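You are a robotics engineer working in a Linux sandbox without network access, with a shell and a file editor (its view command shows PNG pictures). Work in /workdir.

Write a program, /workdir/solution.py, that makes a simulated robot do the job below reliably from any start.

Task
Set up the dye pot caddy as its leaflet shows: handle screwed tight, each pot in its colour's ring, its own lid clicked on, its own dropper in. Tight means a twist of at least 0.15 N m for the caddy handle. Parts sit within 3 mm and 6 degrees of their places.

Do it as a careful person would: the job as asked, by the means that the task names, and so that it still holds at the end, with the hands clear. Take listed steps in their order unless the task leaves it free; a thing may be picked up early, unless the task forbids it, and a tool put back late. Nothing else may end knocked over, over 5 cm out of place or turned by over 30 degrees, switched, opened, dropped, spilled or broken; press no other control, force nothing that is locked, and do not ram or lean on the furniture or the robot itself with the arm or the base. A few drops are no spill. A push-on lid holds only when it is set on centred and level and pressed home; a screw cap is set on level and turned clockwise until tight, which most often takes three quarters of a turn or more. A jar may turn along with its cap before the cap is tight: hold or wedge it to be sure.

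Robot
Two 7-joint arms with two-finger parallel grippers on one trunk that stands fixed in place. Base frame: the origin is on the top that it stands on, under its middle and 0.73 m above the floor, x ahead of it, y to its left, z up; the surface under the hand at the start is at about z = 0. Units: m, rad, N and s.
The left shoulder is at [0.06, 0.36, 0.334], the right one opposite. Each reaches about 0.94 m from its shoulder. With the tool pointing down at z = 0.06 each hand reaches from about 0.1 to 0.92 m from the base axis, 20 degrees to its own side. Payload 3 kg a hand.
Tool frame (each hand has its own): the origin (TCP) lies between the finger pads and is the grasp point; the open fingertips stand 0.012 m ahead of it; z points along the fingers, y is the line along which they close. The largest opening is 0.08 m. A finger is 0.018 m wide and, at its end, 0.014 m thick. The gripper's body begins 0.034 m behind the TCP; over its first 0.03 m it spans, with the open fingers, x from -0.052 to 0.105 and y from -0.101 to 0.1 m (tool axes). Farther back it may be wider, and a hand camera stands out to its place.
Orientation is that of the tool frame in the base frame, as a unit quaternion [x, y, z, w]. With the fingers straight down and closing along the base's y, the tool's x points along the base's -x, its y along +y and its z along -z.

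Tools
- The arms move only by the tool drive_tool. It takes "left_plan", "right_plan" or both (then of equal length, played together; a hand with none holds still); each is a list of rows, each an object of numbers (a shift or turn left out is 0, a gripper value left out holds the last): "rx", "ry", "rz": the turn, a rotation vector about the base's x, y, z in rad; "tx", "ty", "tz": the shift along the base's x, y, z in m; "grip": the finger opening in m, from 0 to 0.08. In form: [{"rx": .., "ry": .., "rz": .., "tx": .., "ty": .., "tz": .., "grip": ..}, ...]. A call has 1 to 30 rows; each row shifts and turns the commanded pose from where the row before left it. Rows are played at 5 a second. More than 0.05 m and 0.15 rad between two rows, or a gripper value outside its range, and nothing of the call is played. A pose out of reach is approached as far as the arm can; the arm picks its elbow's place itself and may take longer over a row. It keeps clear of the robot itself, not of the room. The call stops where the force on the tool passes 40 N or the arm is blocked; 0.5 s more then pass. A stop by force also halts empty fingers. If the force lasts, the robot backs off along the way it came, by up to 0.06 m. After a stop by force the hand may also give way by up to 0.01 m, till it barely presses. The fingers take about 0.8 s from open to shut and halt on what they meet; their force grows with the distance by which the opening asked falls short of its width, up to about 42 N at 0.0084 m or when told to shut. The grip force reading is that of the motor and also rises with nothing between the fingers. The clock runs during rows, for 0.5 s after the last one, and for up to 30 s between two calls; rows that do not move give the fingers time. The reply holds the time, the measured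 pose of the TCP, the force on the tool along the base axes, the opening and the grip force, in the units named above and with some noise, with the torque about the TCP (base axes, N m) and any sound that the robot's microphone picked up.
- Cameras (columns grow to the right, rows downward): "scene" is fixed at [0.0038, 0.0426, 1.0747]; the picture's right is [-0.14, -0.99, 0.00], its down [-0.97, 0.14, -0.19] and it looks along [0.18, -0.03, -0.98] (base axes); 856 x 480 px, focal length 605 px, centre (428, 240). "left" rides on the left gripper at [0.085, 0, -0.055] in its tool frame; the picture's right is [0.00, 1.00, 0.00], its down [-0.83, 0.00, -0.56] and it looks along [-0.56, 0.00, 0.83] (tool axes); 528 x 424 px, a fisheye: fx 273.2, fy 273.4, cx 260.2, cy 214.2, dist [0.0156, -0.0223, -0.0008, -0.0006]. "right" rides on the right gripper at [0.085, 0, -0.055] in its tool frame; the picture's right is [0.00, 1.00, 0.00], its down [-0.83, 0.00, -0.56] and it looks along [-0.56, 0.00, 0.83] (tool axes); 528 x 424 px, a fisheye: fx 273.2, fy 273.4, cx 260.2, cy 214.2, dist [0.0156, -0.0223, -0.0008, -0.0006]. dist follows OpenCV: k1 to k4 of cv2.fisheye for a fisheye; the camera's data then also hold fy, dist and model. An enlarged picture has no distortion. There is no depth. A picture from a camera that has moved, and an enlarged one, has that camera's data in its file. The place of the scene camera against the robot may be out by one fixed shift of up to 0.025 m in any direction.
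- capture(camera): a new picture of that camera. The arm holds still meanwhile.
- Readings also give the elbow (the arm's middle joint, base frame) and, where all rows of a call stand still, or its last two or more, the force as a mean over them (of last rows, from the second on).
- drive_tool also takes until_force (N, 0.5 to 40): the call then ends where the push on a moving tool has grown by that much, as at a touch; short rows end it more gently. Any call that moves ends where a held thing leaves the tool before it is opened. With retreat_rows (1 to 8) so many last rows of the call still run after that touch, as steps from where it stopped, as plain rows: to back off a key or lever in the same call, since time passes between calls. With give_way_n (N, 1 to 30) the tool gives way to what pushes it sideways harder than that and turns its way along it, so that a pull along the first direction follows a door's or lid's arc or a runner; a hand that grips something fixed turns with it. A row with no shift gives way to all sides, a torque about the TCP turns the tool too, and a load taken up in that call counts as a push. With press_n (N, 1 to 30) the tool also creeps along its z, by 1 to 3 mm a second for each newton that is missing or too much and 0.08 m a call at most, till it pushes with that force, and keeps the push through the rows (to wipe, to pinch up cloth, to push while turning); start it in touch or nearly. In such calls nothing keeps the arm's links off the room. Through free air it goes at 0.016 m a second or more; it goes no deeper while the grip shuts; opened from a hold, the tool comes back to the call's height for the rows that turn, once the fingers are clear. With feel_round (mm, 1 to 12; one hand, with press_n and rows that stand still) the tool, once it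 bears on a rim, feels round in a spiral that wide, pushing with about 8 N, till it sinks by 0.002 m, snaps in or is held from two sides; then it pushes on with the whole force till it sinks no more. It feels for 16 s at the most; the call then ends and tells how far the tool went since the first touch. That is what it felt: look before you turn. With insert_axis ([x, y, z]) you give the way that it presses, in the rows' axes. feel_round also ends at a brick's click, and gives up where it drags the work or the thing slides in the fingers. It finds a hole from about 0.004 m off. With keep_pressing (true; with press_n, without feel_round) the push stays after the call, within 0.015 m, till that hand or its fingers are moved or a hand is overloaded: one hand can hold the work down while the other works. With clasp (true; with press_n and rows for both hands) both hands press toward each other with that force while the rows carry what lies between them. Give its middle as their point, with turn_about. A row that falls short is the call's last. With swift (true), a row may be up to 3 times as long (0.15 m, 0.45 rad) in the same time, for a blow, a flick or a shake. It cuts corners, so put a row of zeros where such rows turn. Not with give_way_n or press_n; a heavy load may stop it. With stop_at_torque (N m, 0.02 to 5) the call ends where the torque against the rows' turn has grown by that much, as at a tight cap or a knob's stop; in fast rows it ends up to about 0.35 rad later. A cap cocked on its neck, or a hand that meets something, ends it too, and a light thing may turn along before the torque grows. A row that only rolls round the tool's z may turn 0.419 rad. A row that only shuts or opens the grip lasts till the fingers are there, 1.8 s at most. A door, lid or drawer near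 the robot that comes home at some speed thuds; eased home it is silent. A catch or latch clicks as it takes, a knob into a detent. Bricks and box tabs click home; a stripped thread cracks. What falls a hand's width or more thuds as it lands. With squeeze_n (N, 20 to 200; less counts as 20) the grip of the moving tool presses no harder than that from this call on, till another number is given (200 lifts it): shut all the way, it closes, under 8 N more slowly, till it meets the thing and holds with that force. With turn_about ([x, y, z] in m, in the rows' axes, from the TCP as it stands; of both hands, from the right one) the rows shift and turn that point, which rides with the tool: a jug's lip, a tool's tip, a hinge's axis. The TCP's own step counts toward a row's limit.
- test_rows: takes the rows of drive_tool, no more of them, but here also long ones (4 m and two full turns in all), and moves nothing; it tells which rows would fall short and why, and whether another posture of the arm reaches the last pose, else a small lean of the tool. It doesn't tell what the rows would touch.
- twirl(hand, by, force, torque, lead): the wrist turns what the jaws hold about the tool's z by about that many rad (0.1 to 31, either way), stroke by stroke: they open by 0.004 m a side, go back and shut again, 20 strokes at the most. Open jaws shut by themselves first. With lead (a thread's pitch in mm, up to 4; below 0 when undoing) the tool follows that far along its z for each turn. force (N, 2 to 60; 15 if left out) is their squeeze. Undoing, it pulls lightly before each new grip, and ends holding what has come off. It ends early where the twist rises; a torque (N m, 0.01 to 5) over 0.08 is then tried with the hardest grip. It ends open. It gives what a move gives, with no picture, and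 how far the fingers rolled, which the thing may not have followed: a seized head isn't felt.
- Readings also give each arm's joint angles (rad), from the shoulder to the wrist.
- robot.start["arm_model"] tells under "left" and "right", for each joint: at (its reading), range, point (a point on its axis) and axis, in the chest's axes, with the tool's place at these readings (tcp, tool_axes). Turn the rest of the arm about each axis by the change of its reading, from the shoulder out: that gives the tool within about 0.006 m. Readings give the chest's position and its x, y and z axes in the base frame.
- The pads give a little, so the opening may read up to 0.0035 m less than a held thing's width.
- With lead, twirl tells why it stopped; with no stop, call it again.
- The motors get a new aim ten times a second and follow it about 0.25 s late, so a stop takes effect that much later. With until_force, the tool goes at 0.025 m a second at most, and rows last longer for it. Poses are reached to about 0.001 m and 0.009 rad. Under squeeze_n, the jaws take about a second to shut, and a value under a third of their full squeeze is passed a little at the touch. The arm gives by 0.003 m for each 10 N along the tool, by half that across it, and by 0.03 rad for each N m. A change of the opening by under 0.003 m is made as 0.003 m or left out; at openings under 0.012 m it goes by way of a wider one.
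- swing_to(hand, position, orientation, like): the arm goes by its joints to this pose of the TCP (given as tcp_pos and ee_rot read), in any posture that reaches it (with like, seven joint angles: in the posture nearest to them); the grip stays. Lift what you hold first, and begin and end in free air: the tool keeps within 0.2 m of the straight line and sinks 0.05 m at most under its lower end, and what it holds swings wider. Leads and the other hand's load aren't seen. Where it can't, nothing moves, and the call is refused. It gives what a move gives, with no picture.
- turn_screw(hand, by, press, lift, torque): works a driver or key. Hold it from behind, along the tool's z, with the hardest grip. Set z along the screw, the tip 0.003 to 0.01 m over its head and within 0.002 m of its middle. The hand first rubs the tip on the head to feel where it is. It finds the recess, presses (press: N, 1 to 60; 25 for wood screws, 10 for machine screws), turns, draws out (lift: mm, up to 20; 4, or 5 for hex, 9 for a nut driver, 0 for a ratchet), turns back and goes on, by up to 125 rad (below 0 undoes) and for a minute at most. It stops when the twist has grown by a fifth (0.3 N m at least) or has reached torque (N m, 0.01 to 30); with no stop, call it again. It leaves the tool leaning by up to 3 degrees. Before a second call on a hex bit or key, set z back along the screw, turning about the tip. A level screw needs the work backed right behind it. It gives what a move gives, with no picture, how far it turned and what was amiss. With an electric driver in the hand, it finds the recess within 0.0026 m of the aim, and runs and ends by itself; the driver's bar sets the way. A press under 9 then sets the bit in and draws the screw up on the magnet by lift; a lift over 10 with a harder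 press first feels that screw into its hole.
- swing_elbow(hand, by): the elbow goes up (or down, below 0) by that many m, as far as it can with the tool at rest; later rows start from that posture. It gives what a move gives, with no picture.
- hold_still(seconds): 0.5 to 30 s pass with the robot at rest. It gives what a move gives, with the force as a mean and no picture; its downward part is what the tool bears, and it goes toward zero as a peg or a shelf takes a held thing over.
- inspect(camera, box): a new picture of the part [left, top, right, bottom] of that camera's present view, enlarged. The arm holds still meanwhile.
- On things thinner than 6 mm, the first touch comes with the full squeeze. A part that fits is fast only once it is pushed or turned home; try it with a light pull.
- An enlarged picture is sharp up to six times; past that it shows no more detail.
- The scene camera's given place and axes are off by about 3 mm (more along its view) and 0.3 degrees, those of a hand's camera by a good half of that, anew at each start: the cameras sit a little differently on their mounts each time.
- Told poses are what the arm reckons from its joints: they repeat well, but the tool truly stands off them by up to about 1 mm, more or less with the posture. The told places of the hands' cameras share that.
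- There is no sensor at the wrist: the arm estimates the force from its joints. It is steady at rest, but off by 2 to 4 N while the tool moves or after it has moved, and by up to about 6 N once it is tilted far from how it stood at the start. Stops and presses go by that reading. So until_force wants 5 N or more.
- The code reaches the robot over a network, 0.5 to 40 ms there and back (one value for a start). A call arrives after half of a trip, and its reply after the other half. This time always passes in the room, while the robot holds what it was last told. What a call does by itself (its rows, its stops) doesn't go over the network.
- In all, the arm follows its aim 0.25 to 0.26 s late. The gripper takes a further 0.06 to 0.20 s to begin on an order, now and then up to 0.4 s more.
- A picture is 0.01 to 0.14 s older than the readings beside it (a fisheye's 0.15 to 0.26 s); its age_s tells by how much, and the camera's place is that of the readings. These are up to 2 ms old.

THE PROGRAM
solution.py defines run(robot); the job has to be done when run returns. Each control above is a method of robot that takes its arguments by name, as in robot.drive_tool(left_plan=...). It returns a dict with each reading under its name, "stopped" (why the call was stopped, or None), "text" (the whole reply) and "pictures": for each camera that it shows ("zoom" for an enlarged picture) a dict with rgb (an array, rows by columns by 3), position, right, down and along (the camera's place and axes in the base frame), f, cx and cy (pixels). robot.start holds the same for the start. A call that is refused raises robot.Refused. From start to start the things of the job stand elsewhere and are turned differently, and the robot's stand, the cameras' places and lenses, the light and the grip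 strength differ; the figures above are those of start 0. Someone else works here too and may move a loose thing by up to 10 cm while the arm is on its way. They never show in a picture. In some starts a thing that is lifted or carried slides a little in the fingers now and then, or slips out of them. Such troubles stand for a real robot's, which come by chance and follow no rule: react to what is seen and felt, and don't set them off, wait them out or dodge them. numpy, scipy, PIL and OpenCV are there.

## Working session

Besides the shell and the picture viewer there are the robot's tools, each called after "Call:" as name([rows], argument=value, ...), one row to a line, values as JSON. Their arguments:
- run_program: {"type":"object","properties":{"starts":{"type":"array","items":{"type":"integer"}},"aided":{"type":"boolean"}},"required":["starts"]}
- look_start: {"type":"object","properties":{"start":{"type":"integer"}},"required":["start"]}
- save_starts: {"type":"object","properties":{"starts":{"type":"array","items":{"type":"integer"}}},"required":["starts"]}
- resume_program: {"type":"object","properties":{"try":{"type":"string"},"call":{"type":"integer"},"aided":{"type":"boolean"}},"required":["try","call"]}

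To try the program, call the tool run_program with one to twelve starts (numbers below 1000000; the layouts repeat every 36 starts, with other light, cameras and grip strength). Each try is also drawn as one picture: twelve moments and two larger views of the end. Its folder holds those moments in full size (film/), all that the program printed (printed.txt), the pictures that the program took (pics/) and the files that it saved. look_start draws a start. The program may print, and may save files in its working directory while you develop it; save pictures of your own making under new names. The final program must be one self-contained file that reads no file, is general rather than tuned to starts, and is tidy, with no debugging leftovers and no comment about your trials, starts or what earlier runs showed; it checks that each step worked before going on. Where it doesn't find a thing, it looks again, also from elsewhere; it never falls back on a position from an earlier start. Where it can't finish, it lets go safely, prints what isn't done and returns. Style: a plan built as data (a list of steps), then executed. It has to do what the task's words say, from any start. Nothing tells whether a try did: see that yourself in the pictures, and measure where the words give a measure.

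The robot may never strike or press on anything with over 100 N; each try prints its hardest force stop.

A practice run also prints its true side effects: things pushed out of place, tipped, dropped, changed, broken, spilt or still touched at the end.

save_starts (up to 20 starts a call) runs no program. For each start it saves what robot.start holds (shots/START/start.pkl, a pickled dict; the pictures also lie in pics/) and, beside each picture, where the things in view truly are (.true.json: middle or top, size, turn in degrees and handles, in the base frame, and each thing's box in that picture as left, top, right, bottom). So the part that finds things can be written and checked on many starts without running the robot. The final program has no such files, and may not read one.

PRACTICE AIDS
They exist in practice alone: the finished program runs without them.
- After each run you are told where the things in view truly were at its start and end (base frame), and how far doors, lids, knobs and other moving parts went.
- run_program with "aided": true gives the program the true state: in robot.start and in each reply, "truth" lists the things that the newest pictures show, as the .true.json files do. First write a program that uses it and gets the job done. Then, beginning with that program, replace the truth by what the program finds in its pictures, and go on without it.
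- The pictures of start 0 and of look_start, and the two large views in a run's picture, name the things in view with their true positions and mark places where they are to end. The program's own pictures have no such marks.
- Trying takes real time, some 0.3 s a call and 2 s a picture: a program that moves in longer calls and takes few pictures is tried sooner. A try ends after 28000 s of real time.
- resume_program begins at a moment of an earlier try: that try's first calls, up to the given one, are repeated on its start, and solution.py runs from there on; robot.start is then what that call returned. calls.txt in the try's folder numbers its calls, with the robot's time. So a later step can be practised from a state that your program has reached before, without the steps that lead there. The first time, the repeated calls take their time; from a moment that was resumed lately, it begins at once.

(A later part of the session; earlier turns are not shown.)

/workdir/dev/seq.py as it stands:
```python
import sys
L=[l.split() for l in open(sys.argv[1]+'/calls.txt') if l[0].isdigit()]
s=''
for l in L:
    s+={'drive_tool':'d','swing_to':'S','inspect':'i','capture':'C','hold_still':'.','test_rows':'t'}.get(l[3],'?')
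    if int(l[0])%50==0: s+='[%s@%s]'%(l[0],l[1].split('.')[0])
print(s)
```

```bash
cd /workdir && cat dev/parts/30_vision.py
```

```text
# ------------------------------------------------------------------------------------------ vision

ROUND = np.stack([np.cos(np.arange(49) * np.pi / 24), np.sin(np.arange(49) * np.pi / 24)], -1)
# A finger pad as its hand's camera sees it, in mm: outward from its face, and across the line of sight.
PAD_OUTLINE = ((12.8, .8), (8.6, 12.4), (-1.7, 12.3), (-2.8, 10.4), (-2.5, 8.8), (-4.4, 7.7), (-5.3, 4.9),
               (-5.3, 2.), (-4.6, -.3), (-2.9, -1.7), (-3.8, -3.8), (-2.6, -8.4), (5.1, -8.7), (12., -.3))


def white_of(rgb):
    """The colour cast of a camera, from a picture that shows mostly table and gripper."""
    pixels = rgb.reshape(-1, 3).astype(float)
    pixels = pixels[pixels.min(1) > 40]
    for _ in range(2):
        tints = pixels / pixels.mean(1, keepdims=True)
        white = np.median(tints, 0)
        pixels = pixels[length(tints - white) < .1]
    return white


def colour_maps(rgb, white):
    """For each colour, how surely each pixel shows it, from 0 to 1."""
    smooth = cv2.GaussianBlur((rgb / white).astype(np.float32), (0, 0), .7)
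    hue, sat, value = cv2.split(cv2.cvtColor(smooth, cv2.COLOR_RGB2HSV))
    sat = sat * value / (value + 3) * ramp(value, 12, 24)

    def near(middle, full, none):
        return ramp(np.abs((hue - middle + 180) % 360 - 180), none, full)

    golden = ramp((hue - 37.5) / 5 + (sat - .55) / .25, -.5, .5)
    return {'red': near(0, 9, 21) * ramp(sat, .22, .48),
            'yellow': near(44, 12, 26) * ramp(sat, .28, .55) * golden,
            'green': near(131, 30, 60) * ramp(sat, .14, .38),
            'blue': near(222, 14, 30) * ramp(sat, .22, .46),
            'other': near(290, 40, 50) * ramp(sat, .3, .45),
            'pale': ramp(sat, .38, .22) * ramp(value, 30, 60),
            'wood': near(32, 12, 20) * ramp(sat, .14, .30) * (1 - golden * ramp(sat, .28, .55))}


class Picture:
    """A picture of a hand camera, with the pose and the finger gap of that hand and the camera's place on it."""

    def __init__(self, data, white, tool, gap, mount=None):
        self.eye = np.array(data['position']) if mount is None else placed(tool, mount)
        self.axes = np.array([data['right'], data['down'], data['along']])
        self.focal = np.array([data['f'], data.get('fy') or data['f']])
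        self.centre = np.array([data['cx'], data['cy']]) - .5
        self.dist = data.get('dist')
        self.size = np.array(data['rgb'].shape[1::-1])
        self.maps = colour_maps(data['rgb'], white)
        self.smooth = cv2.GaussianBlur(data['rgb'].astype(np.float32), (0, 0), .7)
        self.tool, self.from_base, self.gap = tool, np.linalg.inv(tool), gap
        self.hidden = None

    def _bent(self, angle):
        return np.polyval([*self.dist[::-1], 1], angle ** 2)

    def project(self, points):
        seen = (points - self.eye) @ self.axes.T
        if self.dist is None:
            return seen[..., :2] / np.maximum(seen[..., 2:], 1e-3) * self.focal + self.centre
        side = length(seen[..., :2])[..., None] + 1e-12
        angle = np.minimum(np.arctan2(side, seen[..., 2:]), 1.5)
        return seen[..., :2] / side * angle * self._bent(angle) * self.focal + self.centre

    def on_level(self, pixels, height):
        """Where the rays through these pixels meet a level plane."""
        flat = (pixels - self.centre) / self.focal
        if self.dist is not None:
            angle = side = length(flat)[..., None] + 1e-12
            for _ in range(4):
                angle = side / self._bent(angle)
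            flat = flat / side * np.tan(np.minimum(angle, 1.5))
        rays = flat @ self.axes[:2] + self.axes[2]
        return self.eye + rays * (height - self.eye[2]) / np.minimum(rays[..., 2:], -1e-3)

    def shows(self, points):
        """Which points lie in the picture, and not behind the hand's own body or fingers or what is hidden."""
        pixels = self.project(points)
        inside = ((pixels > 3) & (pixels < self.size - 4)).all(-1)
        if self.hidden is not None:
            columns, rows = np.moveaxis(np.clip(pixels, 0, self.size - 1).astype(int), -1, 0)
            inside &= self.hidden[rows, columns] == 0
        eye = placed(self.from_base, self.eye)
        rays = placed(self.from_base, points) - eye
        inside &= rays @ (self.from_base[:3, :3] @ self.axes[2]) > np.cos(1.03) * length(rays)
        inside &= rays[..., 2] > -.38 * rays[..., 0]
        for x in (.011, 0., -.011):
            share = (x - eye[0]) / np.minimum(rays[..., 0], -1e-6)
            _, y, z = np.moveaxis(eye + share[..., None] * rays, -1, 0)
            out = np.abs(y) - self.gap / 2
            inside &= ~((share < 1.03) & (z < .014) & (out > -.002) & (out < .018 - np.minimum(z, 0)))
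        return inside

    def sample(self, image, pixels):
        grid = np.clip(pixels, -9, 9999).astype(np.float32)
        return cv2.remap(image, grid[..., 0], grid[..., 1], cv2.INTER_LINEAR, borderMode=cv2.BORDER_REPLICATE)

    def paint(self, mask, points, value=1):
        """Fill the convex outline of these points."""
        pixels = np.clip(self.project(points.reshape(-1, 3)), -4000, 4000)
        cv2.fillConvexPoly(mask, cv2.convexHull(np.int32(pixels * 16)), value, shift=4)

    def silhouette(self, model, pose):
        mask = np.zeros(self.size[::-1], np.uint8)
        for _, profile, offset in model:
            circles = placed(pose @ offset, surface(profile)[2])
            for pair in zip(circles, circles[1:]):
                self.paint(mask, np.array(pair))
        return mask

    def hide(self, model, pose):
        """Take note of a thing in the way, so that nothing is looked for behind it."""
        mask = cv2.dilate(self.silhouette(model, pose), np.ones((11, 11)))
        self.hidden = mask if self.hidden is None else mask | self.hidden

    def blobs(self, colour):
        outlines, _ = cv2.findContours(np.uint8(self.maps[colour] > .5), cv2.RETR_EXTERNAL, cv2.CHAIN_APPROX_NONE)
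        return [outline[:, 0].astype(float) for outline in outlines if len(outline) > 20]


def mount_of(picture):
    """Where a camera truly sits in its tool's frame, by where it sees the open finger pads."""
    corners = np.array(PAD_OUTLINE) / 1000
    sides = np.roll(corners, -1, 0) - corners
    flat = np.concatenate([corners + share * sides for share in (.2, .4, .6, .8)])
    out = np.tile(sides[:, ::-1] * [1, -1] / length(sides)[:, None], (4, 1))
    weights = np.tile(length(sides), 8)

    def misfit(error, step):
        rims = np.array([flat - step * out, flat + step * out])
        points = [.003, picture.gap / 2, -.002] + rims @ [[0, 1, 0], [.55, 0, .835]]
        points = np.concatenate([points, points * [1, -1, 1]], 1) - error
        inside, outside = picture.sample(picture.smooth, picture.project(placed(picture.tool, points))).mean(-1)
        return -weights @ np.minimum((outside - inside) / (outside + inside + 20), .3)

    error = np.zeros(3)
    for step in (.0015, .0005):
        simplex = error + np.r_[np.zeros((1, 3)), np.eye(3) * step]
        error = minimize(misfit, error, (step,), 'Nelder-Mead',
                         options={'initial_simplex': simplex, 'xatol': 2e-5, 'fatol': 1}).x
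    return placed(picture.from_base, picture.eye) + error * (length(error) < .008)


@lru_cache(maxsize=None)
def surface(profile):
    """Points and normals of a round piece, as grids along and around it, and its circles."""
    def spun(rows):
        rows = np.array(rows)[:, None]
        return np.concatenate([rows[..., :1] * ROUND, rows[..., 1:] + 0 * ROUND[:, :1]], -1)

    points, normals = [profile[0]], [(0., -1.)]
    for a, b in zip(np.array(profile), np.array(profile[1:])):
        count = 2 + int(length(b - a) / .003)
        points += list(np.linspace(a, b, count))
        normals += [np.array([b[1] - a[1], a[0] - b[0]]) / length(b - a)] * count
    return spun(points + [profile[-1]]), spun(normals + [(0., 1.)]), spun(profile)


def outline(picture, model, pose):
    """For each piece: its colour, the points of its outline that the picture shows, their normals."""
    mask = None
    for colour, profile, offset in model:
        frame = pose @ offset
        grid = np.concatenate([placed(frame, surface(profile)[0]), surface(profile)[1] @ frame[:3, :3].T], -1)
        facing = ((picture.eye - grid[..., :3]) * grid[..., 3:]).sum(-1)
        found = []
        for one, other in ((np.s_[:-1], np.s_[1:]), (np.s_[:, :-1], np.s_[:, 1:])):
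            turns = facing[one] * facing[other] < 0
            share = (facing[one][turns] / (facing[one][turns] - facing[other][turns]))[:, None]
            found.append(grid[one][turns] * (1 - share) + grid[other][turns] * share)
        found = np.concatenate(found)
        found = found[picture.shows(found[:, :3])]
        if len(found):
            mask = picture.silhouette(model, pose) if mask is None else mask
            points, normals = found[:, :3], found[:, 3:] / length(found[:, 3:])[:, None]
            pixel = length(points - picture.eye)[:, None] / picture.focal[0]
            free = picture.sample(mask, picture.project(points + 2.5 * pixel * normals)[None])[0] == 0
            if free.any():
                yield colour, points[free], normals[free]


def edges(picture, model, pose, reach):
    """Look for the colour's edge across the outline. Gives points, normals, offsets, clearness."""
    found = [np.zeros((0, 8))]
    for colour, points, normals in outline(picture, model, pose):
        span = np.maximum(reach, 3 * length(points - picture.eye) / picture.focal[0])
        steps = span[:, None] * np.linspace(-1, 1, 40)
        pixels = picture.project(points[:, None] + steps[..., None] * normals[:, None])
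        values = picture.sample(picture.maps[colour], pixels)
        if picture.dist is None and reach < .0025:      # seen edge-on, a glossy wall mirrors what is round it
            rgb = picture.sample(picture.smooth, pixels)
            contrast = length(rgb - rgb[:, -6:].mean(1, keepdims=True))
            contrast = contrast / np.maximum(contrast[:, :12].mean(1, keepdims=True), 24)
            values = np.maximum(values * (colour != 'pale'), ramp(contrast, .25, .75))
        sums = np.cumsum(values - .5, 1)
        last = np.clip(sums.argmax(1), 2, 36)
        peak = sums[np.arange(len(last)), last]
        clear = peak / (last + 1) - (sums[:, -1] - peak) / (39 - last)
        found.append(np.c_[points, normals, span * (2 * last - 38) / 39, np.clip(clear, 0, 1)])
    found = np.concatenate(found)
    return found[:, :3], found[:, 3:6], found[:, 6], found[:, 7]


def agreement(picture, model, pose, slack):
    """How much of a model's outline the picture bears out, from 0 to 1."""
    points, _, offsets, clear = edges(picture, model, pose, 2.5 * slack)
    slack = np.maximum(slack, 1.2 * length(points - picture.eye) / picture.focal[0])
    return (clear / (1 + (offsets / slack / 1.5) ** 4)).sum() / max(len(clear), 10)


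def share_in_view(picture, model, pose):
    return np.mean([picture.shows(placed(pose @ offset, surface(profile)[2])).mean() for _, profile, offset in model])


def fit(pictures, model, pose, spread, reaches, pivot=None):
    """Move a model till its outline lies on the edges in the pictures.

    spread: how far it may be off in shift and turn (six numbers, or a 6 x 6 matrix of such ways).
    reaches: how far from the outline the edges are looked for, round by round.
    """
    ways = np.diag(spread) if np.ndim(spread) == 1 else spread
    pivot = pose[:3, 3] if pivot is None else pivot
    first, moved = pose, np.zeros(6)
    for reach in reaches:
        found = [edges(picture, model, pose, reach) for picture in pictures]
        points, normals, offsets, clear = (np.concatenate(column) for column in zip(*found))
        slopes = np.c_[normals, np.cross(points - pivot, normals)] @ ways
        wanted, weights = offsets + slopes @ moved, ramp(clear, .3, .8)
        for scale in (reach, reach / 2, reach / 4):
            weighted = slopes.T * weights / (1 + ((wanted - slopes @ moved) / scale) ** 2) ** 2 / (reach / 2) ** 2
            moved = np.linalg.solve(weighted @ slopes + np.eye(6), weighted @ wanted)
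        shift, turn = (ways @ moved)[:3], turn_by((ways @ moved)[3:])
        pose = pose_of(pivot + shift + turn @ (first[:3, 3] - pivot), turn @ first[:3, :3])
    return pose


def patches(picture, piece, rest):
    """Patches of a piece's colour and size: where its middle would be, and their long direction."""
    colour, profile, offset = piece
    radius, low, high = max(r for r, _ in profile), profile[0][1], profile[-1][1]
    middle = placed(rest @ offset, UP * (low + high) / 2)
    for blob in picture.blobs(colour):
        points = picture.on_level(blob, middle[2])[:, :2]
        centre, sides, angle = cv2.minAreaRect(np.float32(points))
        if 1.1 * radius < min(sides) and max(sides) < 4 * radius + 2 * (high - low):
            yield np.array(centre), angle * DEG + (np.pi / 2 if sides[1] > sides[0] else 0), middle[:2]


def guesses(picture, model, rest):
    """Poses in which a model could explain patches of the picture; rest is its pose at the origin."""
    def pose(centre, middle, yaw):
        return pose_of([*centre, 0], about_z(yaw)) @ shifted(rest, [*-middle, 0])

    found = [list(patches(picture, piece, rest)) for piece in model]
    if len(model) == 1:
        for centre, along, middle in found[0]:
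            for yaw in (along, along + np.pi) if abs(rest[2, 2]) < .5 else (0.,):
                yield pose(centre, middle, yaw)
    for ones, others in itertools.combinations(found, 2):
        for (a, _, own_a), (b, _, own_b) in itertools.product(ones, others):
            if abs(length(b - a) / length(own_b - own_a) - 1) < .12:
                yield pose((a + b) / 2, (own_a + own_b) / 2, heading(b - a) - heading(own_b - own_a))


def search(pictures, model, rest, allowed):
    """All poses of a model that the pictures bear out, each with the weight of the evidence."""
    spread = np.array([.01, .01, .001, 0, 0, .15 if len(model) > 1 or abs(rest[2, 2]) < .5 else 0])
    found = []
    for picture in pictures:
        for guess in filter(allowed, guesses(picture, model, rest)):
            if any(np.abs(guess - pose)[:3, 3].max() < .008 and np.abs(guess - pose).max() < .2 for _, pose in found):
                continue
            pose = fit([picture], model, guess, spread, (.012, .006))
            if agreement(picture, model, pose, .0015) < .4:
                continue
            pose, weight = fit(pictures, model, pose, spread, (.008, .005)), 0.
            for view in pictures:
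                share = share_in_view(view, model, pose)
                if share > .3:
                    own = fit([view], model, pose, spread / 10, (.005,))
                    weight += max(agreement(view, model, own, .0015) - .45, -.12) * share ** 2
            found.append((weight, pose))
    return found


def rays_near(pictures, clues, point, reach, count):
    """Rays of the pictures that pass a point within some reach: directions, moments, and their pixels' clues."""
    found, random = [], np.random.default_rng(0)
    for picture, clue in zip(pictures, clues):
        targets = point + random.uniform(-reach, reach, (count // len(pictures), 2)) @ picture.axes[:2]
        ways = (targets - picture.eye) / length(targets - picture.eye)[:, None]
        found.append(np.c_[ways, np.cross(picture.eye, ways), picture.sample(clue, picture.project(targets)[None])[0]])
    found = np.concatenate(found).astype(np.float32)
    return np.split(found[np.abs(found[:, 6]) > .05], (3, 6), 1)


def clues_met(spec, feet, axes, rays):
    """For many poses of a part, given by its lower end and its axis: the sum of the clues on the rays that meet it."""
    (ways, moments, clues), feet, axes = rays, feet.astype(np.float32), axes.astype(np.float32)
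    along = axes @ ways.T
    across = 1.000001 - along ** 2
    miss = (axes @ moments.T - np.cross(axes, feet) @ ways.T) ** 2 / across
    nearest = (axes @ np.cross(ways, moments).T + along * (feet @ ways.T) - (axes * feet).sum(1)[:, None]) / across
    slant = across / (along ** 2 + 1e-6)
    met = miss < np.interp(nearest, *np.array(spec.profile).T[::-1], 0, 0) ** 2
    for radius, height in spec.profile:
        met |= miss + slant * (nearest - height) ** 2 < radius ** 2
    return (met @ clues)[:, 0]


def likely_poses(pictures, clues, part, point):
    """The poses near a point, one each way up, in which a part explains the most."""
    spec, random = part.spec, np.random.default_rng(0)
    height = (spec.profile[0][1] + spec.profile[-1 - 2 * (part.kind == 'lid')][1]) / 2
    size, rim = max(spec.height - height, spec.radius), np.array(spec.profile + spec.tube)

    def improved(points, axes, rays, spreads):
        for spread in spreads:
            feet = points - height * axes
            lowest = (feet[:, 2:] + axes[:, 2:] * rim[:, 1] - length(axes[:, :2])[:, None] * rim[:, 0]).min(1)
            best = np.argsort(-clues_met(spec, feet, axes, rays) * ramp(lowest, -.012, -.002))[:60].repeat(15)
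            shifts, turns = random.normal(0, spread, (2, len(best), 3))
            points, axes = points[best] + shifts, axes[best] + turns / size
            axes /= length(axes)[:, None]
        return points[:1], axes[:1]

    points, axes = improved(point + random.normal(0, size / 2, (6000, 3)), Rotation.random(6000, 0).apply(UP),
                            rays_near(pictures, clues, point, 2 * size + .01, 4000), (.008, .006, .004, .003, 0))
    rays = rays_near(pictures, clues, points[0], size + .015, 6000)
    for way in (1, -1):
        (middle,), (axis,) = improved(points, way * axes, rays, (.004, .003, .002, .001, .0005, 0))
        yield pose_of(middle, about_z(heading(axis)) @ about_y(np.arccos(axis[2]))) @ pose_of(-height * UP)


def hole_seen(picture, pose):
    """How much darker a lid's hole is than the rim round it, at the end that faces the camera."""
    height = LID_HOLE[int((picture.eye - pose[:3, 3]) @ pose[:3, 2] > 0)]
    circles = placed(pose, [np.c_[ROUND * radius, [height] * len(ROUND)] for radius in (.003, .0075)])
    hole, rim = picture.sample(picture.smooth, picture.project(circles)).max(-1).mean(-1)
    return 1 - hole / (rim + 1) if picture.shows(circles).all() else 0.
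```

```bash
cd /workdir && cat dev/parts/50_body.py dev/parts/60_motion.py
```

```text
# -------------------------------------------------------------------------------- the robot's body

# The right arm; the left one is its mirror image at the same joint readings.
SHOULDER, UPPER_ARM, FOREARM, TO_TCP = np.array([[.06, -.36, .334], [.0825, 0, .316], [-.0825, 0, .384],
                                                 [-.088, 0, .207]])
CHAIN = ((SHOULDER, 2), (0, 1), (0, 2), (UPPER_ARM, 1), (FOREARM, 2), (0, 1), (TO_TCP, 2))    # offset, axis
LOWEST = np.array([-2.80, -1.66, -2.80, .75, -2.20, -.40, -3.58])
HIGHEST = np.array([2.80, 1.66, 2.80, 2.99, 2.20, 2.20, 2.01])
EASY = np.array([.3, .1, 0., 2.2, 0., .8, -.8])
HIGH = np.array([0., -.3, 0., 2., 0., 1.44, 0.])
PARKED = np.array([0., -.35, -1.1, 1.8, -.3, 1.45, 0.])
FINGERS_DOWN = np.diag([-1., 1., -1.])
CAMERA = np.array([.085, 0, -.055])


def beads(a, b, count, radius):
    return np.c_[np.linspace(a, b, count), np.full(count, radius)]


# Balls (x, y, z, radius) that cover the links, each in the frame of its joint.
ARM_BALLS = {
    1: beads((0, -.07, 0), (0, .07, 0), 3, .07),
    2: beads((0, 0, .08), (.03, 0, .26), 4, .075),
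    3: np.r_[beads((0, -.06, 0), (0, .06, 0), 2, .075), beads((-.0825, 0, .08), (-.0825, 0, .3), 4, .072)],
    4: beads((0, -.055, 0), (0, .055, 0), 3, .068),
    5: beads((-.088, 0, -.035), (-.088, 0, .085), 5, .053),
}
HAND_BALLS = np.r_[
    beads((0, -.082, -.054), (0, .082, -.054), 11, .021), beads((0, -.072, -.080), (0, .072, -.080), 7, .033),
    [(x, y, -.043, .01) for x in (.011, -.011) for y in (-.094, .094)],
    beads((0, -.07, -.125), (0, .07, -.125), 3, .035), beads((-.038, 0, -.066), (-.038, 0, -.078), 2, .018),
    beads((.05, 0, -.085), (.07, 0, -.08), 2, .012), [(.09, 0, -.074, .024)]]
FINGER_BALLS = np.array([(0, .007, .003, .0105), (0, .011, -.012, .012), (0, .018, -.026, .013)])
# The foot and the bracket of the mast, and the arms' bases with the room that the robot keeps round them.
ROBOT_STAND = [solid((0, 0), .07, radius=.055), solid((-.031, 0), .115, (.099, .028), .01)] + [
    one for y in (.36, -.36) for one in (solid((.021, y), .144, (.049, .007), .084), solid((.06, y), .35, radius=.072))]
MAST_BALLS = beads((-.01, 0, .1), (-.17, 0, .85), 20, .045)


def mirrored(hand, poses):
    signs = np.array([1, 1 if hand == 'right' else -1, 1, 1])
    return poses * signs * signs[:, None]


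def link_poses(hand, joints):
    """The frames of the seven joints, the last of them the tool's, for a batch of postures."""
    pose, poses = np.eye(4), []
    for angles, (offset, axis) in zip(np.atleast_2d(joints).T, CHAIN):
        step = np.tile(pose_of(offset), (len(angles), 1, 1))
        step[:, :3, :3] = (about_y if axis == 1 else about_z)(angles)
        pose = pose @ step
        poses.append(pose)
    return mirrored(hand, np.array(poses))


def alike(hand, a, b):
    """Whether two postures give the same tool pose and elbow; with the upper arm upright their joints may differ."""
    one, other = link_poses(hand, [a, b]).swapaxes(0, 1)
    return np.allclose(one[6], other[6], atol=.015) and length(one[3, :3, 3] - other[3, :3, 3]) < .025


def within_limits(joints):
    return ((joints > LOWEST) & (joints < HIGHEST)).all(-1)


def strain(joints):
    """How awkward postures are: far from the easy one, or near the end of a joint's range."""
    room = np.minimum(joints - LOWEST, HIGHEST - joints)
    return ((joints - EASY) ** 2 @ [.1, .15, .2, .1, .2, .1, .02]) + (ramp(room, .3, 0) ** 2).sum(-1) * .6


def postures(hand, tool):
    """All postures that put the tool at a pose, one for each step of the last joint."""
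    tool = mirrored(hand, tool)
    q7 = np.arange(LOWEST[6], HIGHEST[6], .03)
    flange = tool[:3, :3] @ about_z(-q7)
    to_wrist = tool[:3, 3] - flange @ TO_TCP - SHOULDER
    upper, fore, found = length(UPPER_ARM), length(FOREARM), []
    with np.errstate(invalid='ignore'):
        q4 = (np.arctan2(UPPER_ARM[0], UPPER_ARM[2]) - np.arctan2(FOREARM[0], FOREARM[2])
              + np.arccos((length(to_wrist) ** 2 - upper ** 2 - fore ** 2) / (2 * upper * fore)))
        in_forearm, in_flange = about_y(-q4) @ UPPER_ARM + FOREARM, np.einsum('nji,nj->ni', flange, to_wrist)
        swing = np.arccos(in_forearm[:, 2] / np.hypot(in_flange[:, 0], in_flange[:, 2]))
        for wrist, side in itertools.product((1, -1), repeat=2):
            q6 = (np.arctan2(-in_flange[:, 0], in_flange[:, 2]) + wrist * swing + 2) % (2 * np.pi) - 2
            turned = np.einsum('nij,nj->ni', about_y(q6), in_flange)
            q5 = np.arctan2(turned[:, 1], -turned[:, 0])
            arm = flange @ about_y(-q6) @ about_z(-q5) @ about_y(-q4)
            found.append(np.c_[np.arctan2(side * arm[:, 1, 2], side * arm[:, 0, 2]), side * np.arccos(arm[:, 2, 2]),
                               np.arctan2(side * arm[:, 2, 1], -side * arm[:, 2, 0]), q4, q5, q6, q7])
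        found = np.concatenate(found)
        return found[within_limits(found)]


def follow(hand, joints, tools):
    """The postures reached by moving the tool to nearby poses with the least joint motion, and which are good."""
    tools = mirrored(hand, tools)
    for _ in range(5):
        frames = link_poses('right', joints)
        turn = Rotation.from_matrix(tools[..., :3, :3] @ frames[6, :, :3, :3].swapaxes(1, 2)).as_rotvec()
        miss = np.c_[tools[..., :3, 3] - frames[6, :, :3, 3], .3 * turn]
        axes = np.array([frame[:, :3, axis] for frame, (_, axis) in zip(frames, CHAIN)])
        levers = frames[6, :, :3, 3] - frames[..., :3, 3]
        slopes = np.concatenate([np.cross(axes, levers), .3 * axes], -1).swapaxes(0, 1)
        damped = slopes.swapaxes(1, 2) @ slopes + 1e-4 * np.eye(6)
        joints = joints + (slopes @ np.linalg.solve(damped, miss[..., None]))[..., 0]
    return joints, (length(miss) < .001) & within_limits(joints)


def moved_balls(frames, balls):
    centres = balls[:, :3] @ frames[:, :3, :3].swapaxes(1, 2) + frames[:, None, :3, 3]
    return np.concatenate([centres, np.broadcast_to(balls[:, 3:], centres[..., :1].shape)], -1)


def finger_balls(gap):
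    one = FINGER_BALLS + [0, gap / 2, 0, 0]
    return np.r_[one, one * [1, -1, 1, 1]]


def lowest_tip(tools, gap):
    """The height of the lowest corner of the fingertips."""
    return tools[..., 2, 3] - np.abs(tools[..., 2, :3]) @ [.009, gap / 2 + .01, .012]


def load_balls(part, in_hand):
    spec = part.spec
    heights = np.linspace(.01, spec.height - .01, 1 + int(spec.height / .014))
    radii = [max(spec.radius_at(height + np.array([-.01, 0, .01]))) for height in heights]
    return np.c_[placed(in_hand, np.outer(heights, UP)), radii]


def apart(ones, others):
    """The least distance between two sets of balls."""
    between = ones[..., :, None, :].astype(np.float32) - (others * [1, 1, 1, -1])[..., None, :, :].astype(np.float32)
    return (length(between[..., :3]) - between[..., 3]).min((-1, -2))


class Room:
    """The free room round one arm, while the other one stands still."""

    def __init__(self, hand, solids, other_joints, gap, load, daring):
        self.hand, self.solids, self.gap, self.daring = hand, solids, gap, daring
        self.tips = np.r_[finger_balls(gap), load]
        other = link_poses(HANDS[1 - HANDS.index(hand)], other_joints)
        self.fixed = np.concatenate([MAST_BALLS] + [moved_balls(other[k], balls)[0] for k, balls in ARM_BALLS.items()]
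                                    + [moved_balls(other[6], np.array([(0, 0, -.06, .13)]))[0]])

    def of_hand(self, tools):
        balls = moved_balls(tools, np.r_[self.tips, HAND_BALLS])
        over_table = (balls[..., 2] - balls[..., 3])[:, 2 * len(FINGER_BALLS):].min(1)
        over_table[lowest_tip(tools, self.gap) < -.002] = -1
        return np.minimum((distance_to(self.solids, balls[..., :3]) - balls[..., 3]).min(1), over_table) + self.daring

    def of_arm(self, joints):
        frames = link_poses(self.hand, joints)
        links = [moved_balls(frames[k], balls) for k, balls in ARM_BALLS.items()]
        near, far = np.concatenate(links[:2], 1), np.concatenate(links[2:], 1)
        hand = moved_balls(frames[6], np.r_[HAND_BALLS[::2], HAND_BALLS[-1:], self.tips])
        end, whole = np.concatenate(links[3:] + [hand], 1), np.concatenate(links + [hand], 1)
        return np.min([self.of_hand(frames[6]), apart(end, near), apart(whole, self.fixed),
                       (np.minimum(distance_to(self.solids, far[..., :3]), far[..., 2]) - far[..., 3]).min(1)], 0)


# ---------------------------------------------------------------------------------- planning moves

@dataclass
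class Grasp:
    """A way to hold a part as it rests."""
    tools: np.ndarray       # tool poses that hold it alike, at different angles round its axis
    opening: float
    width: float
    slant: float            # angle between the fingers and the part's axis
    penalty: float


@dataclass
class Stance:
    """A way to bring the tool to a part or a place: it swings to a look-out and goes straight on from there."""
    hand: str
    path: np.ndarray        # tool poses from the look-out to the contact
    joints: np.ndarray      # posture at the look-out
    cost: float
    grasp: Grasp = None

    def is_like(self, other):
        return (self.hand == other.hand and length(self.joints - other.joints) < .4
                and np.allclose(self.path[:, 2, 2:], other.path[:, 2, 2:], atol=.008))


def tool_pose(point, yaw, tilt):
    """Fingers down, then tilted (above 0 the camera rises) and turned."""
    return pose_of(point, about_z(yaw) @ FINGERS_DOWN @ about_y(tilt))


def kept_above(tool, level, opening):
    """The tool drawn back till its open fingertips clear a level."""
    back = UP if abs(tool[2, 1]) < .01 else tool[:3, 2] / tool[2, 2]
    return shifted(tool, back * max(level + .0015 - lowest_tip(tool, opening), 0))


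def end_grasps(part, upturned=False):
    """The ways to hold a part by its upper end, or by the lower one where that is up."""
    spec, frame, ledge = part.spec, part.pose, part.spec.ledge
    width = spec.width_at(spec.height - spec.grip if upturned else spec.grip)
    opening = width + .014 if part.astray or upturned else spec.opening
    if upturned:
        frame, ledge = frame @ pose_of(UP * spec.height, FINGERS_DOWN), 0.
    for tilt in TILTS:
        tools = [frame @ kept_above(tool_pose(UP * spec.grip, yaw, tilt), ledge, opening) for yaw in YAWS]
        tools = [tool for tool in tools if tool[2, 2] < -.3]
        if tools:
            yield Grasp(np.array(tools), opening, width, np.pi - abs(tilt) if upturned else abs(tilt), 2.5 * abs(tilt))


def side_grasps(part):
    """The ways to hold a lying part across its axis. Fingers that come askew turn it as they close."""
    spec, pose, axis = part.spec, part.pose, part.pose[:3, 2]
    for height, side, tilt in itertools.product((spec.grip, *spec.lying_grips), (1, -1), LYING_TILTS):
        width, point = spec.width_at(height), placed(pose, UP * height)
        square = tool_pose(point, heading(side * axis), tilt)
        floor = part.astray * max(point[2] - max(width / 2 + .001, .009), 0)    # it may lie on something
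        if apart(HAND_BALLS, load_balls(part, np.linalg.inv(square) @ pose)) < .002:
            continue
        slant = np.arccos(-square[:3, 2] @ axis) if height > spec.profile[0][1] else np.pi
        for turns, opening, penalty in ((np.outer(ROLLS, axis), width + .014, 0.),
                                        (np.outer(SKEWS, UP), 1.3 * width + .028, 2.))[:1 + part.astray]:
            tools = [kept_above(pose_of(point, turn @ square[:3, :3]), floor, opening) for turn in turn_by(turns)]
            tools = [tool for tool in tools if length(tool[:3, 3] - point) < .008]
            if tools and opening < .08:
                yield Grasp(np.array(tools), opening, width, slant, penalty + 1.5 * (LYING_TILTS[0] - side * tilt))


def lengthwise_grasps(part):
    """The ways to hold a lying pot between its bottom and its rim, where it has rolled against something."""
    for yaw in heading(part.pose[:, 2]) + np.array([-90, 90]) * DEG:
        tools = [tool_pose(part.middle(part.pose), yaw, tilt) for tilt in TILTS]
        tools = [shifted(tool, (.008 - part.spec.radius) * tool[:3, 2]) for tool in tools]
        yield Grasp(np.array(tools), .078, part.spec.height - .0015, np.pi, 2.)


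def grasps(part):
    """The ways to hold a part as it rests, the best first."""
    lean, (upright, upturned) = lean_of(part.pose) / DEG, (100, 100) if part.kind == 'lid' else (45, 135)
    found = list(side_grasps(part) if upright < lean < upturned else end_grasps(part, lean >= upturned))
    if part.kind == 'pot' and abs(lean - 90) < 15:
        found += lengthwise_grasps(part)
    return sorted(found, key=lambda grasp: grasp.penalty)


def pinched(tool, part):
    """The pose of a part in the tool's frame, once the closing fingers have centred it and turned it square."""
    pose = np.linalg.inv(tool) @ part.pose
    point, axis, square = placed(pose, UP * np.linalg.inv(pose)[2, 3]), pose[:3, 2], [1, 0, 1]
    if abs(axis[1]) > .9:
        point, square = part.middle(pose), [0, 1, 0]
    return pose_of(point * [1, 0, 1], turn_onto(axis, axis * square)) @ shifted(pose, -point)


def path_to(contact, way, aside=0.):
    """Poses from a look-out to the contact; aside takes the look-out away from its camera's side."""
    away = np.cross(contact[:3, 1], UP) * aside
    return np.array([shifted(contact, way * share + away * out)
                     for share, out in ((1, 1), (1, 0), (.55, 0), (.25, 0), (0, 0))])


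def placing_paths(part, in_hand, place):
    """Paths that set a held part on a place, with a look-out from which the part hides nothing of it."""
    contact = place @ np.linalg.inv(in_hand)
    eye, depth = placed(contact, CAMERA) - place[:3, 3], part.spec.entry - part.spec.seat
    rise = max(LOOK_OUT - contact[2, 3], depth + .03, .06)
    out, (radius, low) = length(eye[:2]), part.spec.profile[0]
    drop = eye[2] + rise - depth
    aside = np.clip(out + RING_RADIUS - drop * (out - radius - .006) / max(eye[2] - low, .01), 0, .07)
    spins = [place @ pose_of(0, about_z(yaw)) @ np.linalg.inv(place) for yaw in YAWS]
    return [np.array([path_to(spin @ contact, UP * rise, out) for spin in spins]) for out in (aside, 0.)]


def way_off(tool):
    """Where the open tool goes to leave a part that it has set down."""
    upright = tool[2, 2] < -np.cos(42 * DEG) and abs(tool[2, 1]) < .1
    return shifted(tool, APPROACH * UP if upright else -.055 * tool[:3, 2])


def easy_postures(room, tool):
    """A few clear postures for a pose of the tool, unlike each other and as easy as can be."""
    found, unlike = postures(room.hand, tool), []
    found = found[np.argsort(strain(found))]
    while len(found):
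        unlike.append(found[0])
        found = found[length(found - found[0]) > .6]
    return np.array(unlike)[room.of_arm(np.array(unlike)) > TIGHT][:3] if unlike else []


def stances(room, room_to_arrive, paths, letting_go=False):
    """The feasible ways to follow one of these paths, the best first."""
    hand = room.hand
    paths = paths[room.of_hand(paths[:, -1]) > TIGHT] if len(paths) else []
    options = [(path, posture) for path in paths for posture in easy_postures(room, path[-1])]
    if not options:
        return []
    paths, joints = map(np.array, zip(*options))
    good, clear, worst = np.ones(len(joints), bool), 1., 0.
    if letting_go:
        after, good = follow(hand, joints, np.array([way_off(tool) for tool in paths[:, -1]]))
        clear = room.of_arm(after)
    for tools in paths.swapaxes(0, 1)[::-1]:
        joints, reached = follow(hand, joints, tools)
        good, clear, worst = good & reached, np.minimum(clear, room.of_arm(joints)), np.maximum(worst, strain(joints))
    good &= (clear > TIGHT) & (room_to_arrive.of_arm(joints) > .012)
    costs = worst + 2 * ramp(clear, .025, TIGHT) ** 2
    return [Stance(hand, paths[k], joints[k], costs[k]) for k in np.argsort(costs) if good[k]]


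def swing_is_clear(room, a, b, margin_at):
    """Whether the arm can go evenly by its joints from a to b, within the bounds that a swing has."""
    coarse = np.linspace(a, b, 9)
    tools = link_poses(room.hand, coarse)[6]
    points, line = tools[:, :3, 3], tools[-1, :3, 3] - tools[0, :3, 3]
    along = np.clip((points - points[0]) @ line / (line @ line + 1e-9), 0, 1)
    if (length(points - points[0] - along[:, None] * line).max() > .16
            or points[:, 2].min() < points[[0, -1], 2].min() - .035
            or tools[:, 2, 2].max() > tools[[0, -1], 2, 2].max() + .3):
        return False
    way = length(np.diff(points, axis=0)).sum() + .12 * np.abs(b - a)[4:].sum()
    fine = np.linspace(a, b, 2 + int(way / .015))
    return all((room.of_arm(joints) > margin_at(joints)).all() for joints in (coarse, fine))


def waypoints(room, ends, margin, count):
    """Clear postures to go by: over both ends, round them, and at random between and above them."""
    found, raised, random = [], ends, np.random.default_rng(count)
    for _ in range(3):
        raised, reached = follow(room.hand, raised, link_poses(room.hand, raised)[6] + pose_of(UP * .06) - np.eye(4))
        found += list(raised[reached])
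    between = ends[0] + np.clip(random.uniform(-.3, 1.3, (3 * count, 1)), 0, 1) * (ends[1] - ends[0])
    high = np.c_[between[:, 0] + between[:, 2], np.tile(HIGH[1:6], (3 * count, 1)), between[:, 6]]
    above = between + random.random((3 * count, 1)) ** 2 * (high - between)
    for centres, number in ((above, count), (ends[0], count // 4), (ends[1], count // 4)):
        more = centres + random.normal(0, .22, (3 * count, 7))
        found += list(more[within_limits(more) & (room.of_arm(more) > margin + .01)][:number])
    return np.reshape(found, (-1, 7))


def route(room, start, goal, refused=()):
    """Postures to swing through from start to goal, clear of everything and without the refused swings."""
    def margin_at(joints):
        """Close to an end that is tight, less room has to do."""
        away = length(link_poses(room.hand, joints)[6][:, None, :3, 3] - end_points)
        return np.minimum(margin, (slack + 8 * margin * (away + .05 * length(joints[:, None] - ends))).min(1))

    def passable(a, b):
        return (all(length(np.r_[a, b] - swing) > .3 for swing in refused) and swing_is_clear(room, a, b, margin_at))

    ends = np.array([start, goal])
    end_points, slack = link_poses(room.hand, ends)[6][:, :3, 3], room.of_arm(ends) - .003
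    for margin, count in ((.025, 40), (.015, 100), (.007, 120)):
        nodes = np.r_[ends, waypoints(room, ends, margin, count)]
        costs = length((nodes[:, None] - nodes) * [1, 1, 1, 1, .5, .5, .3]) + .4
        np.fill_diagonal(costs, 0)
        queue, ways = [(0., 0., 0, 0)], {}
        while queue:
            _, cost, node, before = heapq.heappop(queue)
            if node not in ways and (node == 0 or passable(nodes[before], nodes[node])):
                ways[node] = ways[before] + [node] if node else []
                if node == 1:
                    return nodes[ways[1]]
                for after in set(range(len(nodes))) - set(ways):
                    total = cost + costs[node, after]
                    heapq.heappush(queue, (total + costs[after, 1], total, after, node))
    raise Blocked('there is no clear way for the arm')


# ------------------------------------------------------------------------------ the robot's controls

class Arms:
    """The robot's calls, and the readings that they last gave."""

    def __init__(self, robot):
        self.robot, self.now, self.heard, self.cameras = robot, robot.start, [], {}

    def call(self, name, **arguments):
        try:
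            reply = getattr(self.robot, name)(**arguments)
        except self.robot.Refused as refusal:
            raise Blocked(f'{name} was refused: {refusal}') from None
        if 'left_tcp_pos' in reply:
            self.now = reply
        if reply.get('heard'):
            self.heard.append(str(reply['heard']))
        if 'left the tool' in (reply.get('stopped') or ''):     # the fingers take a while to show it
            self.call('hold_still', seconds=1.)
        return reply

    def tool(self, hand):
        return pose_of(self.now[hand + '_tcp_pos'], Rotation.from_quat(self.now[hand + '_ee_rot']).as_matrix())

    def joints(self, hand):
        return np.array(self.now[hand + '_joint angles'])

    def gap(self, hand):
        return self.now[hand + '_finger_gap']

    def push(self, hand):
        """How hard the tool presses down."""
        return self.now[hand + '_force'][2]

    def rows_to(self, hand, goal, step=.03):
        tool = self.tool(hand)
        move = np.r_[goal[:3, 3] - tool[:3, 3], turn_between(tool, goal)]
        count = int(min(27, 1 + max(length(move[:3]) / step, length(move[3:]) / .08)))
        return [dict(zip(('tx', 'ty', 'tz', 'rx', 'ry', 'rz'), map(float, move / count)))] * count

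    def drive(self, hand, rows, **options):
        """Play rows; tells why they were stopped, if they were."""
        return self.call('drive_tool', **{hand + '_plan': rows}, **options)['stopped']

    def miss(self, hand, goal):
        """How far the tool is from a pose, a turn counted at the end of a held part."""
        tool = self.tool(hand)
        return max(length(goal[:3, 3] - tool[:3, 3]), .06 * length(turn_between(tool, goal)))

    def glide(self, hand, goal, within=.003):
        """Move the tool straight to a pose through free air."""
        for _ in range(3):
            if self.miss(hand, goal) < within:
                return
            stopped = self.drive(hand, self.rows_to(hand, goal) + [{}] * 3)
            if stopped:
                raise Trouble(stopped)
        if self.miss(hand, goal) > .003:
            raise Blocked('the arm falls short')

    def feel(self, hand, goal, force):
        """Move the tool slowly toward a pose till it meets something."""
        return self.drive(hand, self.rows_to(hand, goal, .004) + [{}] * 2, until_force=force)

    def press(self, hand, force, **options):
        return self.drive(hand, [{}] * 6, press_n=force, insert_axis=[0, 0, -1], **options)

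    def ease(self, hand):
        """Take the load off a tool that presses down."""
        if self.push(hand) > 5:
            self.drive(hand, [{'tz': .0003 * (self.push(hand) - 2)}, {}, {}])

    def grip(self, hand, gap, **options):
        if abs(self.gap(hand) - gap) > .003:
            self.drive(hand, [{'grip': gap}, {}], **options)

    def roll(self, hand, angle, step, **options):
        """Turn the tool about the vertical."""
        count = int(min(28, 1 + abs(angle) / step))
        return self.drive(hand, [{'rz': float(angle / count)}] * count + [{}], **options)

    def check_path(self, hand, path):
        shifts = np.diff(np.r_[[self.tool(hand)[:3, 3]], path[:, :3, 3]], axis=0)
        rows = [dict(zip(('tx', 'ty', 'tz'), map(float, shift))) for shift in shifts]
        if self.call('test_rows', **{hand + '_plan': rows}).get(hand + ' hand would fall short'):
            raise Blocked('the arm would fall short')

    def swing(self, hand, joints):
        goal = link_poses(hand, joints)[6, 0]
        stopped = self.call('swing_to', hand=hand, position=goal[:3, 3].tolist(), like=joints.tolist(),
                            orientation=Rotation.from_matrix(goal[:3, :3]).as_quat().tolist())['stopped']
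        if stopped:
            raise Trouble(stopped)

    def picture(self, hand, of=None):
        """A new picture: the whole view, or enlarged round some points. The first one calibrates the camera."""
        if of is None:
            self.call('hold_still', seconds=.5)
            data = self.call('capture', camera=hand)['pictures'][hand]
        else:
            data = self.call('inspect', camera=hand, box=self.box_round(hand, of))['pictures']['zoom']
        tool, gap = self.tool(hand), self.gap(hand)
        if hand not in self.cameras:
            white = white_of(data['rgb'])
            first = Picture(data, white, tool, gap)
            self.cameras[hand] = first, white, mount_of(first)
        _, white, mount = self.cameras[hand]
        return Picture(data, white, tool, gap, mount)

    def box_round(self, hand, points):
        first = self.cameras[hand][0]
        pixels = first.project(placed(first.tool @ np.linalg.inv(self.tool(hand)), points))
        half = np.clip(np.ptp(pixels, axis=0).max() / 2 + 15, 60, 190)
        middle = np.clip((pixels.min(0) + pixels.max(0)) / 2, half, first.size - half)
        return [int(edge) for edge in (*middle - half, *middle + half)]
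```

```bash
cd /workdir && ls runs/045_start419/pics/*.png | xargs -n1 basename | awk -F_ '$1<260' | tr '\n' ' '; echo; cat runs/045_start419/printed.txt | head -30; python dev/seq.py runs/045_start419 | cut -c1-1500 | head -40; cat dev/fake.py dev/why.py
```

```text
000_left.png 000_right.png 000_scene.png 010_left.png 014_left.png 017_left.png 020_left.png 027_right.png 030_right.png 034_right.png 037_right.png 042_zoom.png 046_zoom.png 051_zoom.png 056_right.png 057_zoom.png 073_left.png 074_zoom.png 078_zoom.png 081_zoom.png 086_left.png 087_zoom.png 088_zoom.png 098_left.png 099_zoom.png 100_zoom.png 111_left.png 115_left.png 118_left.png 121_left.png 128_right.png 132_right.png 135_right.png 138_right.png 142_right.png 145_right.png 149_right.png 152_right.png 158_left.png 161_left.png 164_left.png 168_left.png 171_zoom.png 173_zoom.png 175_zoom.png 178_zoom.png 180_zoom.png 184_zoom.png 187_zoom.png 189_zoom.png 193_left.png 196_left.png 199_left.png 202_left.png 208_right.png 211_right.png 214_right.png 217_right.png 220_right.png 224_right.png 227_right.png 230_right.png 236_left.png 239_left.png 242_left.png 245_left.png 248_zoom.png 250_zoom.png 252_zoom.png 254_zoom.png 257_zoom.png 
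stand the handle on its stud: the handle slipped out of the fingers
stand the handle on its stud: the handle is not in sight
stand the handle on its stud: the handle is not in sight
stand the handle on its stud: the handle is not in sight
stand the handle on its stud: the handle is not in sight
stand the handle on its stud: the handle slipped out of the fingers
stand the handle on its stud: the handle is not in sight
The caddy is set up.
dddSSS.CS.CS.CS.CSSS.CS.CS.CS.CdStiddidddiSt.Ciddd[50@78]ddSSdSSt.CiddiddiSt.CiidddddSt.Ciidd.dddS.CS.CS.CS[100@136].CSSdS.CS.CS.CS.CS.CS.CS.CS.CSSS.CS.CS.CS.CSiSiSiS[150@230]iSiSSiSSiSiS.CS.CS.CS.CSSS.CS.CS.CS.CS.CS.CS.CS.CS[200@299]SS.CS.CS.CS.CSiSiSiSiSiSSiSSiSiS.CS.CS.CS.CSSS.CS.[250@394]CS.CS.CS.CS.CS.CS.CSSS.CS.CS.CS.CSiSiSiSiSiSSSiSSi[300@484]SiS.CS.CS.CS.CSSS.CS.CS.CS.CS.CS.CS.CS.CSSS.CS.CS.[350@548]CS.CSiSiSiSiSiSSiSSiSiSiSSiSSiSiS.CS.CS.CS.CSSS.CS[400@646].CS.CS.CS.CS.CS.CS.CSSS.CS.CS.CS.CSiSiSiSiSiSiSiSi[450@736]SiSSiSSiSidStddddd.ddS.CS.CS.CS.CSSS.CS.CS.CS.CS.C[500@804]S.CS.CS.CSSS.CS.CS.CS.CSiSiSiSiSiSiSiSiSiSSiSSiSiS[550@910].CS.CS.CS.CSSS.CS.CS.CS.CS.CS.CS.CS.CSSS.CS.CS.CS.[600@970]CSiSiSiSiSiSiSiSiSiSSiSSiSidtddddiSt.Ciiddddddtidd[650@1074]dddddddddddddddddddddddddddddddddddddddddddddddiSS[700@1175]dSSt.CidddiddiSSSt.CiidddddddiSSt.CiddidddiSSt.Cii[750@1234]ddddt.CiiddddddiSSdSSt.CiddiddiSSt.CiiddddiSSSSt.C[800@1311]iddiddiSt.CiiddddidSSt.CiddiddiSSt.CiiddddddddiSSt[850@1372].CiddiddiSSt.CiidddddddiSSt.CiddiddiSt.CiiddddddiS[900@1433]St.CiddiddiSt.CiiddddddiSSdSSt.CiddiddiSSt.Ciididd[950@1495]ddiSt.CiddidddiSSt.CiididdddiSt.CiddidddiSt.Ciidid[1000@1550]dddiSt.CiddiddiSSt.CiididdddddiSS
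# kinematic dry run of the planner on true layouts
import sys,time,pickle; sys.path.insert(0,'/workdir/dev')
from off import *
from scipy.spatial.transform import Rotation
S=load()
EXTRA={3:[('lid',.185,-.352)],9:[('lid',.078,-.195)],11:[('lid',.208,-.444)],15:[('pot',.08,.099),('lid',.151,-.082)],19:[('pot',.072,.132)]}
OTHERS=pickle.load(open('/workdir/dev/others.pkl','rb'))
def true_world(s,W):
    T=things(s); rng=np.random.default_rng(s)
    g=lambda n:[t for t in T if t['name']==n]
    c=g('pot caddy')[0]; W.caddy=S.pose_of([*c['centre'][:2],0],S.about_z(np.radians(c['yaw'])))
    l=g('dye pot caddy leaflet')[0]; W.leaflet=S.pose_of([l['centre'][0]-.0965,l['centre'][1],0])
    h=g('caddy handle')[0]; a=np.radians(h['yaw'])
    W.handle.pose=S.pose_of([*(np.array(h['centre'][:2])),0],S.about_z(a))@list(W.handle.rests())[1][0]
    for kind,n in (('pot','dye pot'),('lid','pot lid'),('dropper','dropper')):
        pts=[t['centre'][:2] for t in g(n)]+[e[1:] for e in EXTRA.get(s,[]) if e[0]==kind]
        for col,p in zip(rng.permutation(S.COLOURS),pts):
            part=W.part(kind,str(col)); part.pose=S.pose_of([*p,part.spec.stands])
    b=g('dropper block')[0]; W.block=S.solid(b['centre'],.04,np.array(b['size'][:2])/2,yaw=np.radians(b['yaw']))
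    W.others=OTHERS.get(s) or [S.tent(S.pose_of(W.leaflet[:3,3]+[0,sd*.95,0]),.4) for sd in (1,-1)]
class FakeArms(S.Arms):
    def __init__(s,start):
        s.q={h:np.array(start[h+'_joint angles']) for h in S.HANDS}; s.g={h:.08 for h in S.HANDS}; s.heard=[]; s.log=[]; s.way=0; s.job=None
    def tool(s,h): return S.link_poses(h,s.q[h])[6,0]
    def joints(s,h): return s.q[h]
    def gap(s,h): return s.g[h]
    def push(s,h): return 0
    def call(s,n,**k): return {'stopped':None}
    def drive(s,h,rows,**o):
        T=s.tool(h)
        for r in rows:
            T=S.pose_of(T[:3,3]+[r.get(k,0) for k in('tx','ty','tz')],S.turn_by([r.get(k,0) for k in('rx','ry','rz')])@T[:3,:3])
            q,ok=S.follow(h,s.q[h][None],T[None]); s.q[h]=q[0]
            if not ok[0]: s.log.append('short')
            if 'grip' in r: s.g[h]=r['grip'] or (s.job.last.width if s.job.last else 0)
        if 'stop_at_torque' in o: return 'torque'
    def swing(s,h,q): s.way+=np.abs(q-s.q[h]).max(); s.q[h]=q; s.log.append('s')
    def picture(s,h,of=None): return None
class FakeJob(S.Job):
    def survey(s):
        s.look_round(S.VIEWS); s.fresh=True
        for p in s.world.parts:
            if p.kind=='lid' and p.astray and p.pose is not None and p.pose[2,3]>.05: p.pose=S.pose_of(p.pose[:3,3]*[1,1,0])
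    def check_surroundings(s): pass
    def look_at(s,p,either_way=False): return 0
    def look_in_hand(s): pass
    def look_at_caddy(s,*a): pass
    def check_home(s,p): return True
    def look_at_place(s,p): return s.world.place_of(p)
    def seat(s,p,place,feel_round): s.lower(place,p.spec.entry-p.spec.seat); return True
    def height_over(s,place):
        h=super().height_over(place); return h
    def take_stance(s,o):
        r=super().take_stance(o)
        if r: s.last=r.grasp or s.last; s.worst=max(s.worst,r.cost)
        else: s.notes.append('NONE')
        return r
    def take(s,part,o):
        super().take(part,o); T=s.tool; s.notes.append(('' if part is s.cur else part.kind+':')+'%s%+.0f'%(s.hand[0],np.degrees(np.arctan2(T[2,0],-T[2,2])))+('R%.0f'%np.degrees(np.arcsin(T[2,1])) if abs(T[2,1])>.05 else ''))
def saved_world(f):
    d=pickle.load(open(f,'rb')); W=S.World()
    for p,(pose,home) in zip(W.parts,d['parts']): p.pose,p.home=pose,home
    W.caddy,W.leaflet,W.block,W.others=d['caddy'],d['leaflet'],d['block'],d['others']; return W
def dry(s,W=None):
    start=pickle.load(open(f'/workdir/shots/{s%36}/start.pkl','rb'))
    class R: pass
    R.start=start; job=FakeJob(R); job.arms=FakeArms(start); job.arms.job=job; job.notes=[]; job.worst=0
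    t0=time.time(); out=[]
    job.start()
    if W is None: true_world(s,job.world)
    else: job.world=W
    for part in job.world.parts:
        job.cur=part; job.notes=[]
        if part.pose is None: out.append('?'); part.home=True; continue
        p0=part.pose[:2,3].round(2)
        try: job.fit_part(part); out.append(','.join(job.notes))
        except S.Trouble as e:
            out.append(f'[{part} {p0}: {job.notes} {e}]'); part.home=True; job.hold=None; job.way_out=None
            job.arms.q={h:S.PARKED.copy() for h in S.HANDS}
    job.finish()
    print(s,*out,'| swings',job.arms.log.count('s'),'short',job.arms.log.count('short'),'way %.0f'%job.arms.way,'worst %.1f'%job.worst,'t %.0f'%(time.time()-t0),flush=True)
if __name__=='__main__':
    for s in sys.argv[1:]:
        if s.isdigit(): dry(int(s))
        else: dry(int(s.split('start')[1].strip('/')),saved_world(sorted(glob.glob(s+'/world*.pkl'))[0]))
import sys; sys.path.insert(0,'/workdir/dev')
from fake import *
def job_for(r):
    s=int(r.split('start')[1].strip('/'))
    start=pickle.load(open(f'/workdir/shots/{s%36}/start.pkl','rb'))
    class R: pass
    R.start=start; job=FakeJob(R); job.arms=FakeArms(start); job.arms.job=job; job.notes=[]; job.worst=0
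    job.world=saved_world(sorted(glob.glob(r+'/world*.pkl'))[0]); job.arms.q={h:S.PARKED.copy() for h in S.HANDS}
    return job
def best(job,part,hand,tools,opening):
    room=job.room(hand,opening,[part]); out=[]
    hc=room.of_hand(tools)
    for T,c in zip(tools,hc):
        if c<-.03: continue
        q=S.postures(hand,T)
        if len(q):
            q=q[::3]; a=room.of_arm(q); k=np.argmax(a); out.append((a[k],c,np.degrees(S.heading(T[:,1]))-90,q[k]))
    return hc.max(),sorted(out,key=lambda o:-o[0])
if __name__=='__main__':
    np.set_printoptions(precision=2,suppress=True)
    job=job_for(sys.argv[1]); part=job.world.part(sys.argv[2],sys.argv[3])
    for p in job.world.parts:
        if p is part or p.kind==part.kind: break
        p.home=True
    for g in S.grasps(part):
        for hand in S.HANDS:
            hc,o=best(job,part,hand,g.tools,g.opening); T=g.tools[0]
            if o: print(hand[0],'tilt %.0f pen %.1f h %.3f'%(np.degrees(np.arctan2(T[2,0],-T[2,2])),g.penalty,(np.linalg.inv(part.pose)@T)[2,3]),'handmax %.3f'%hc,'n ik',len(o),'best arm %.3f hand %.3f yaw %.0f'%o[0][:3],o[0][3],'stances',len(job.picking(part,hand,g)))
```

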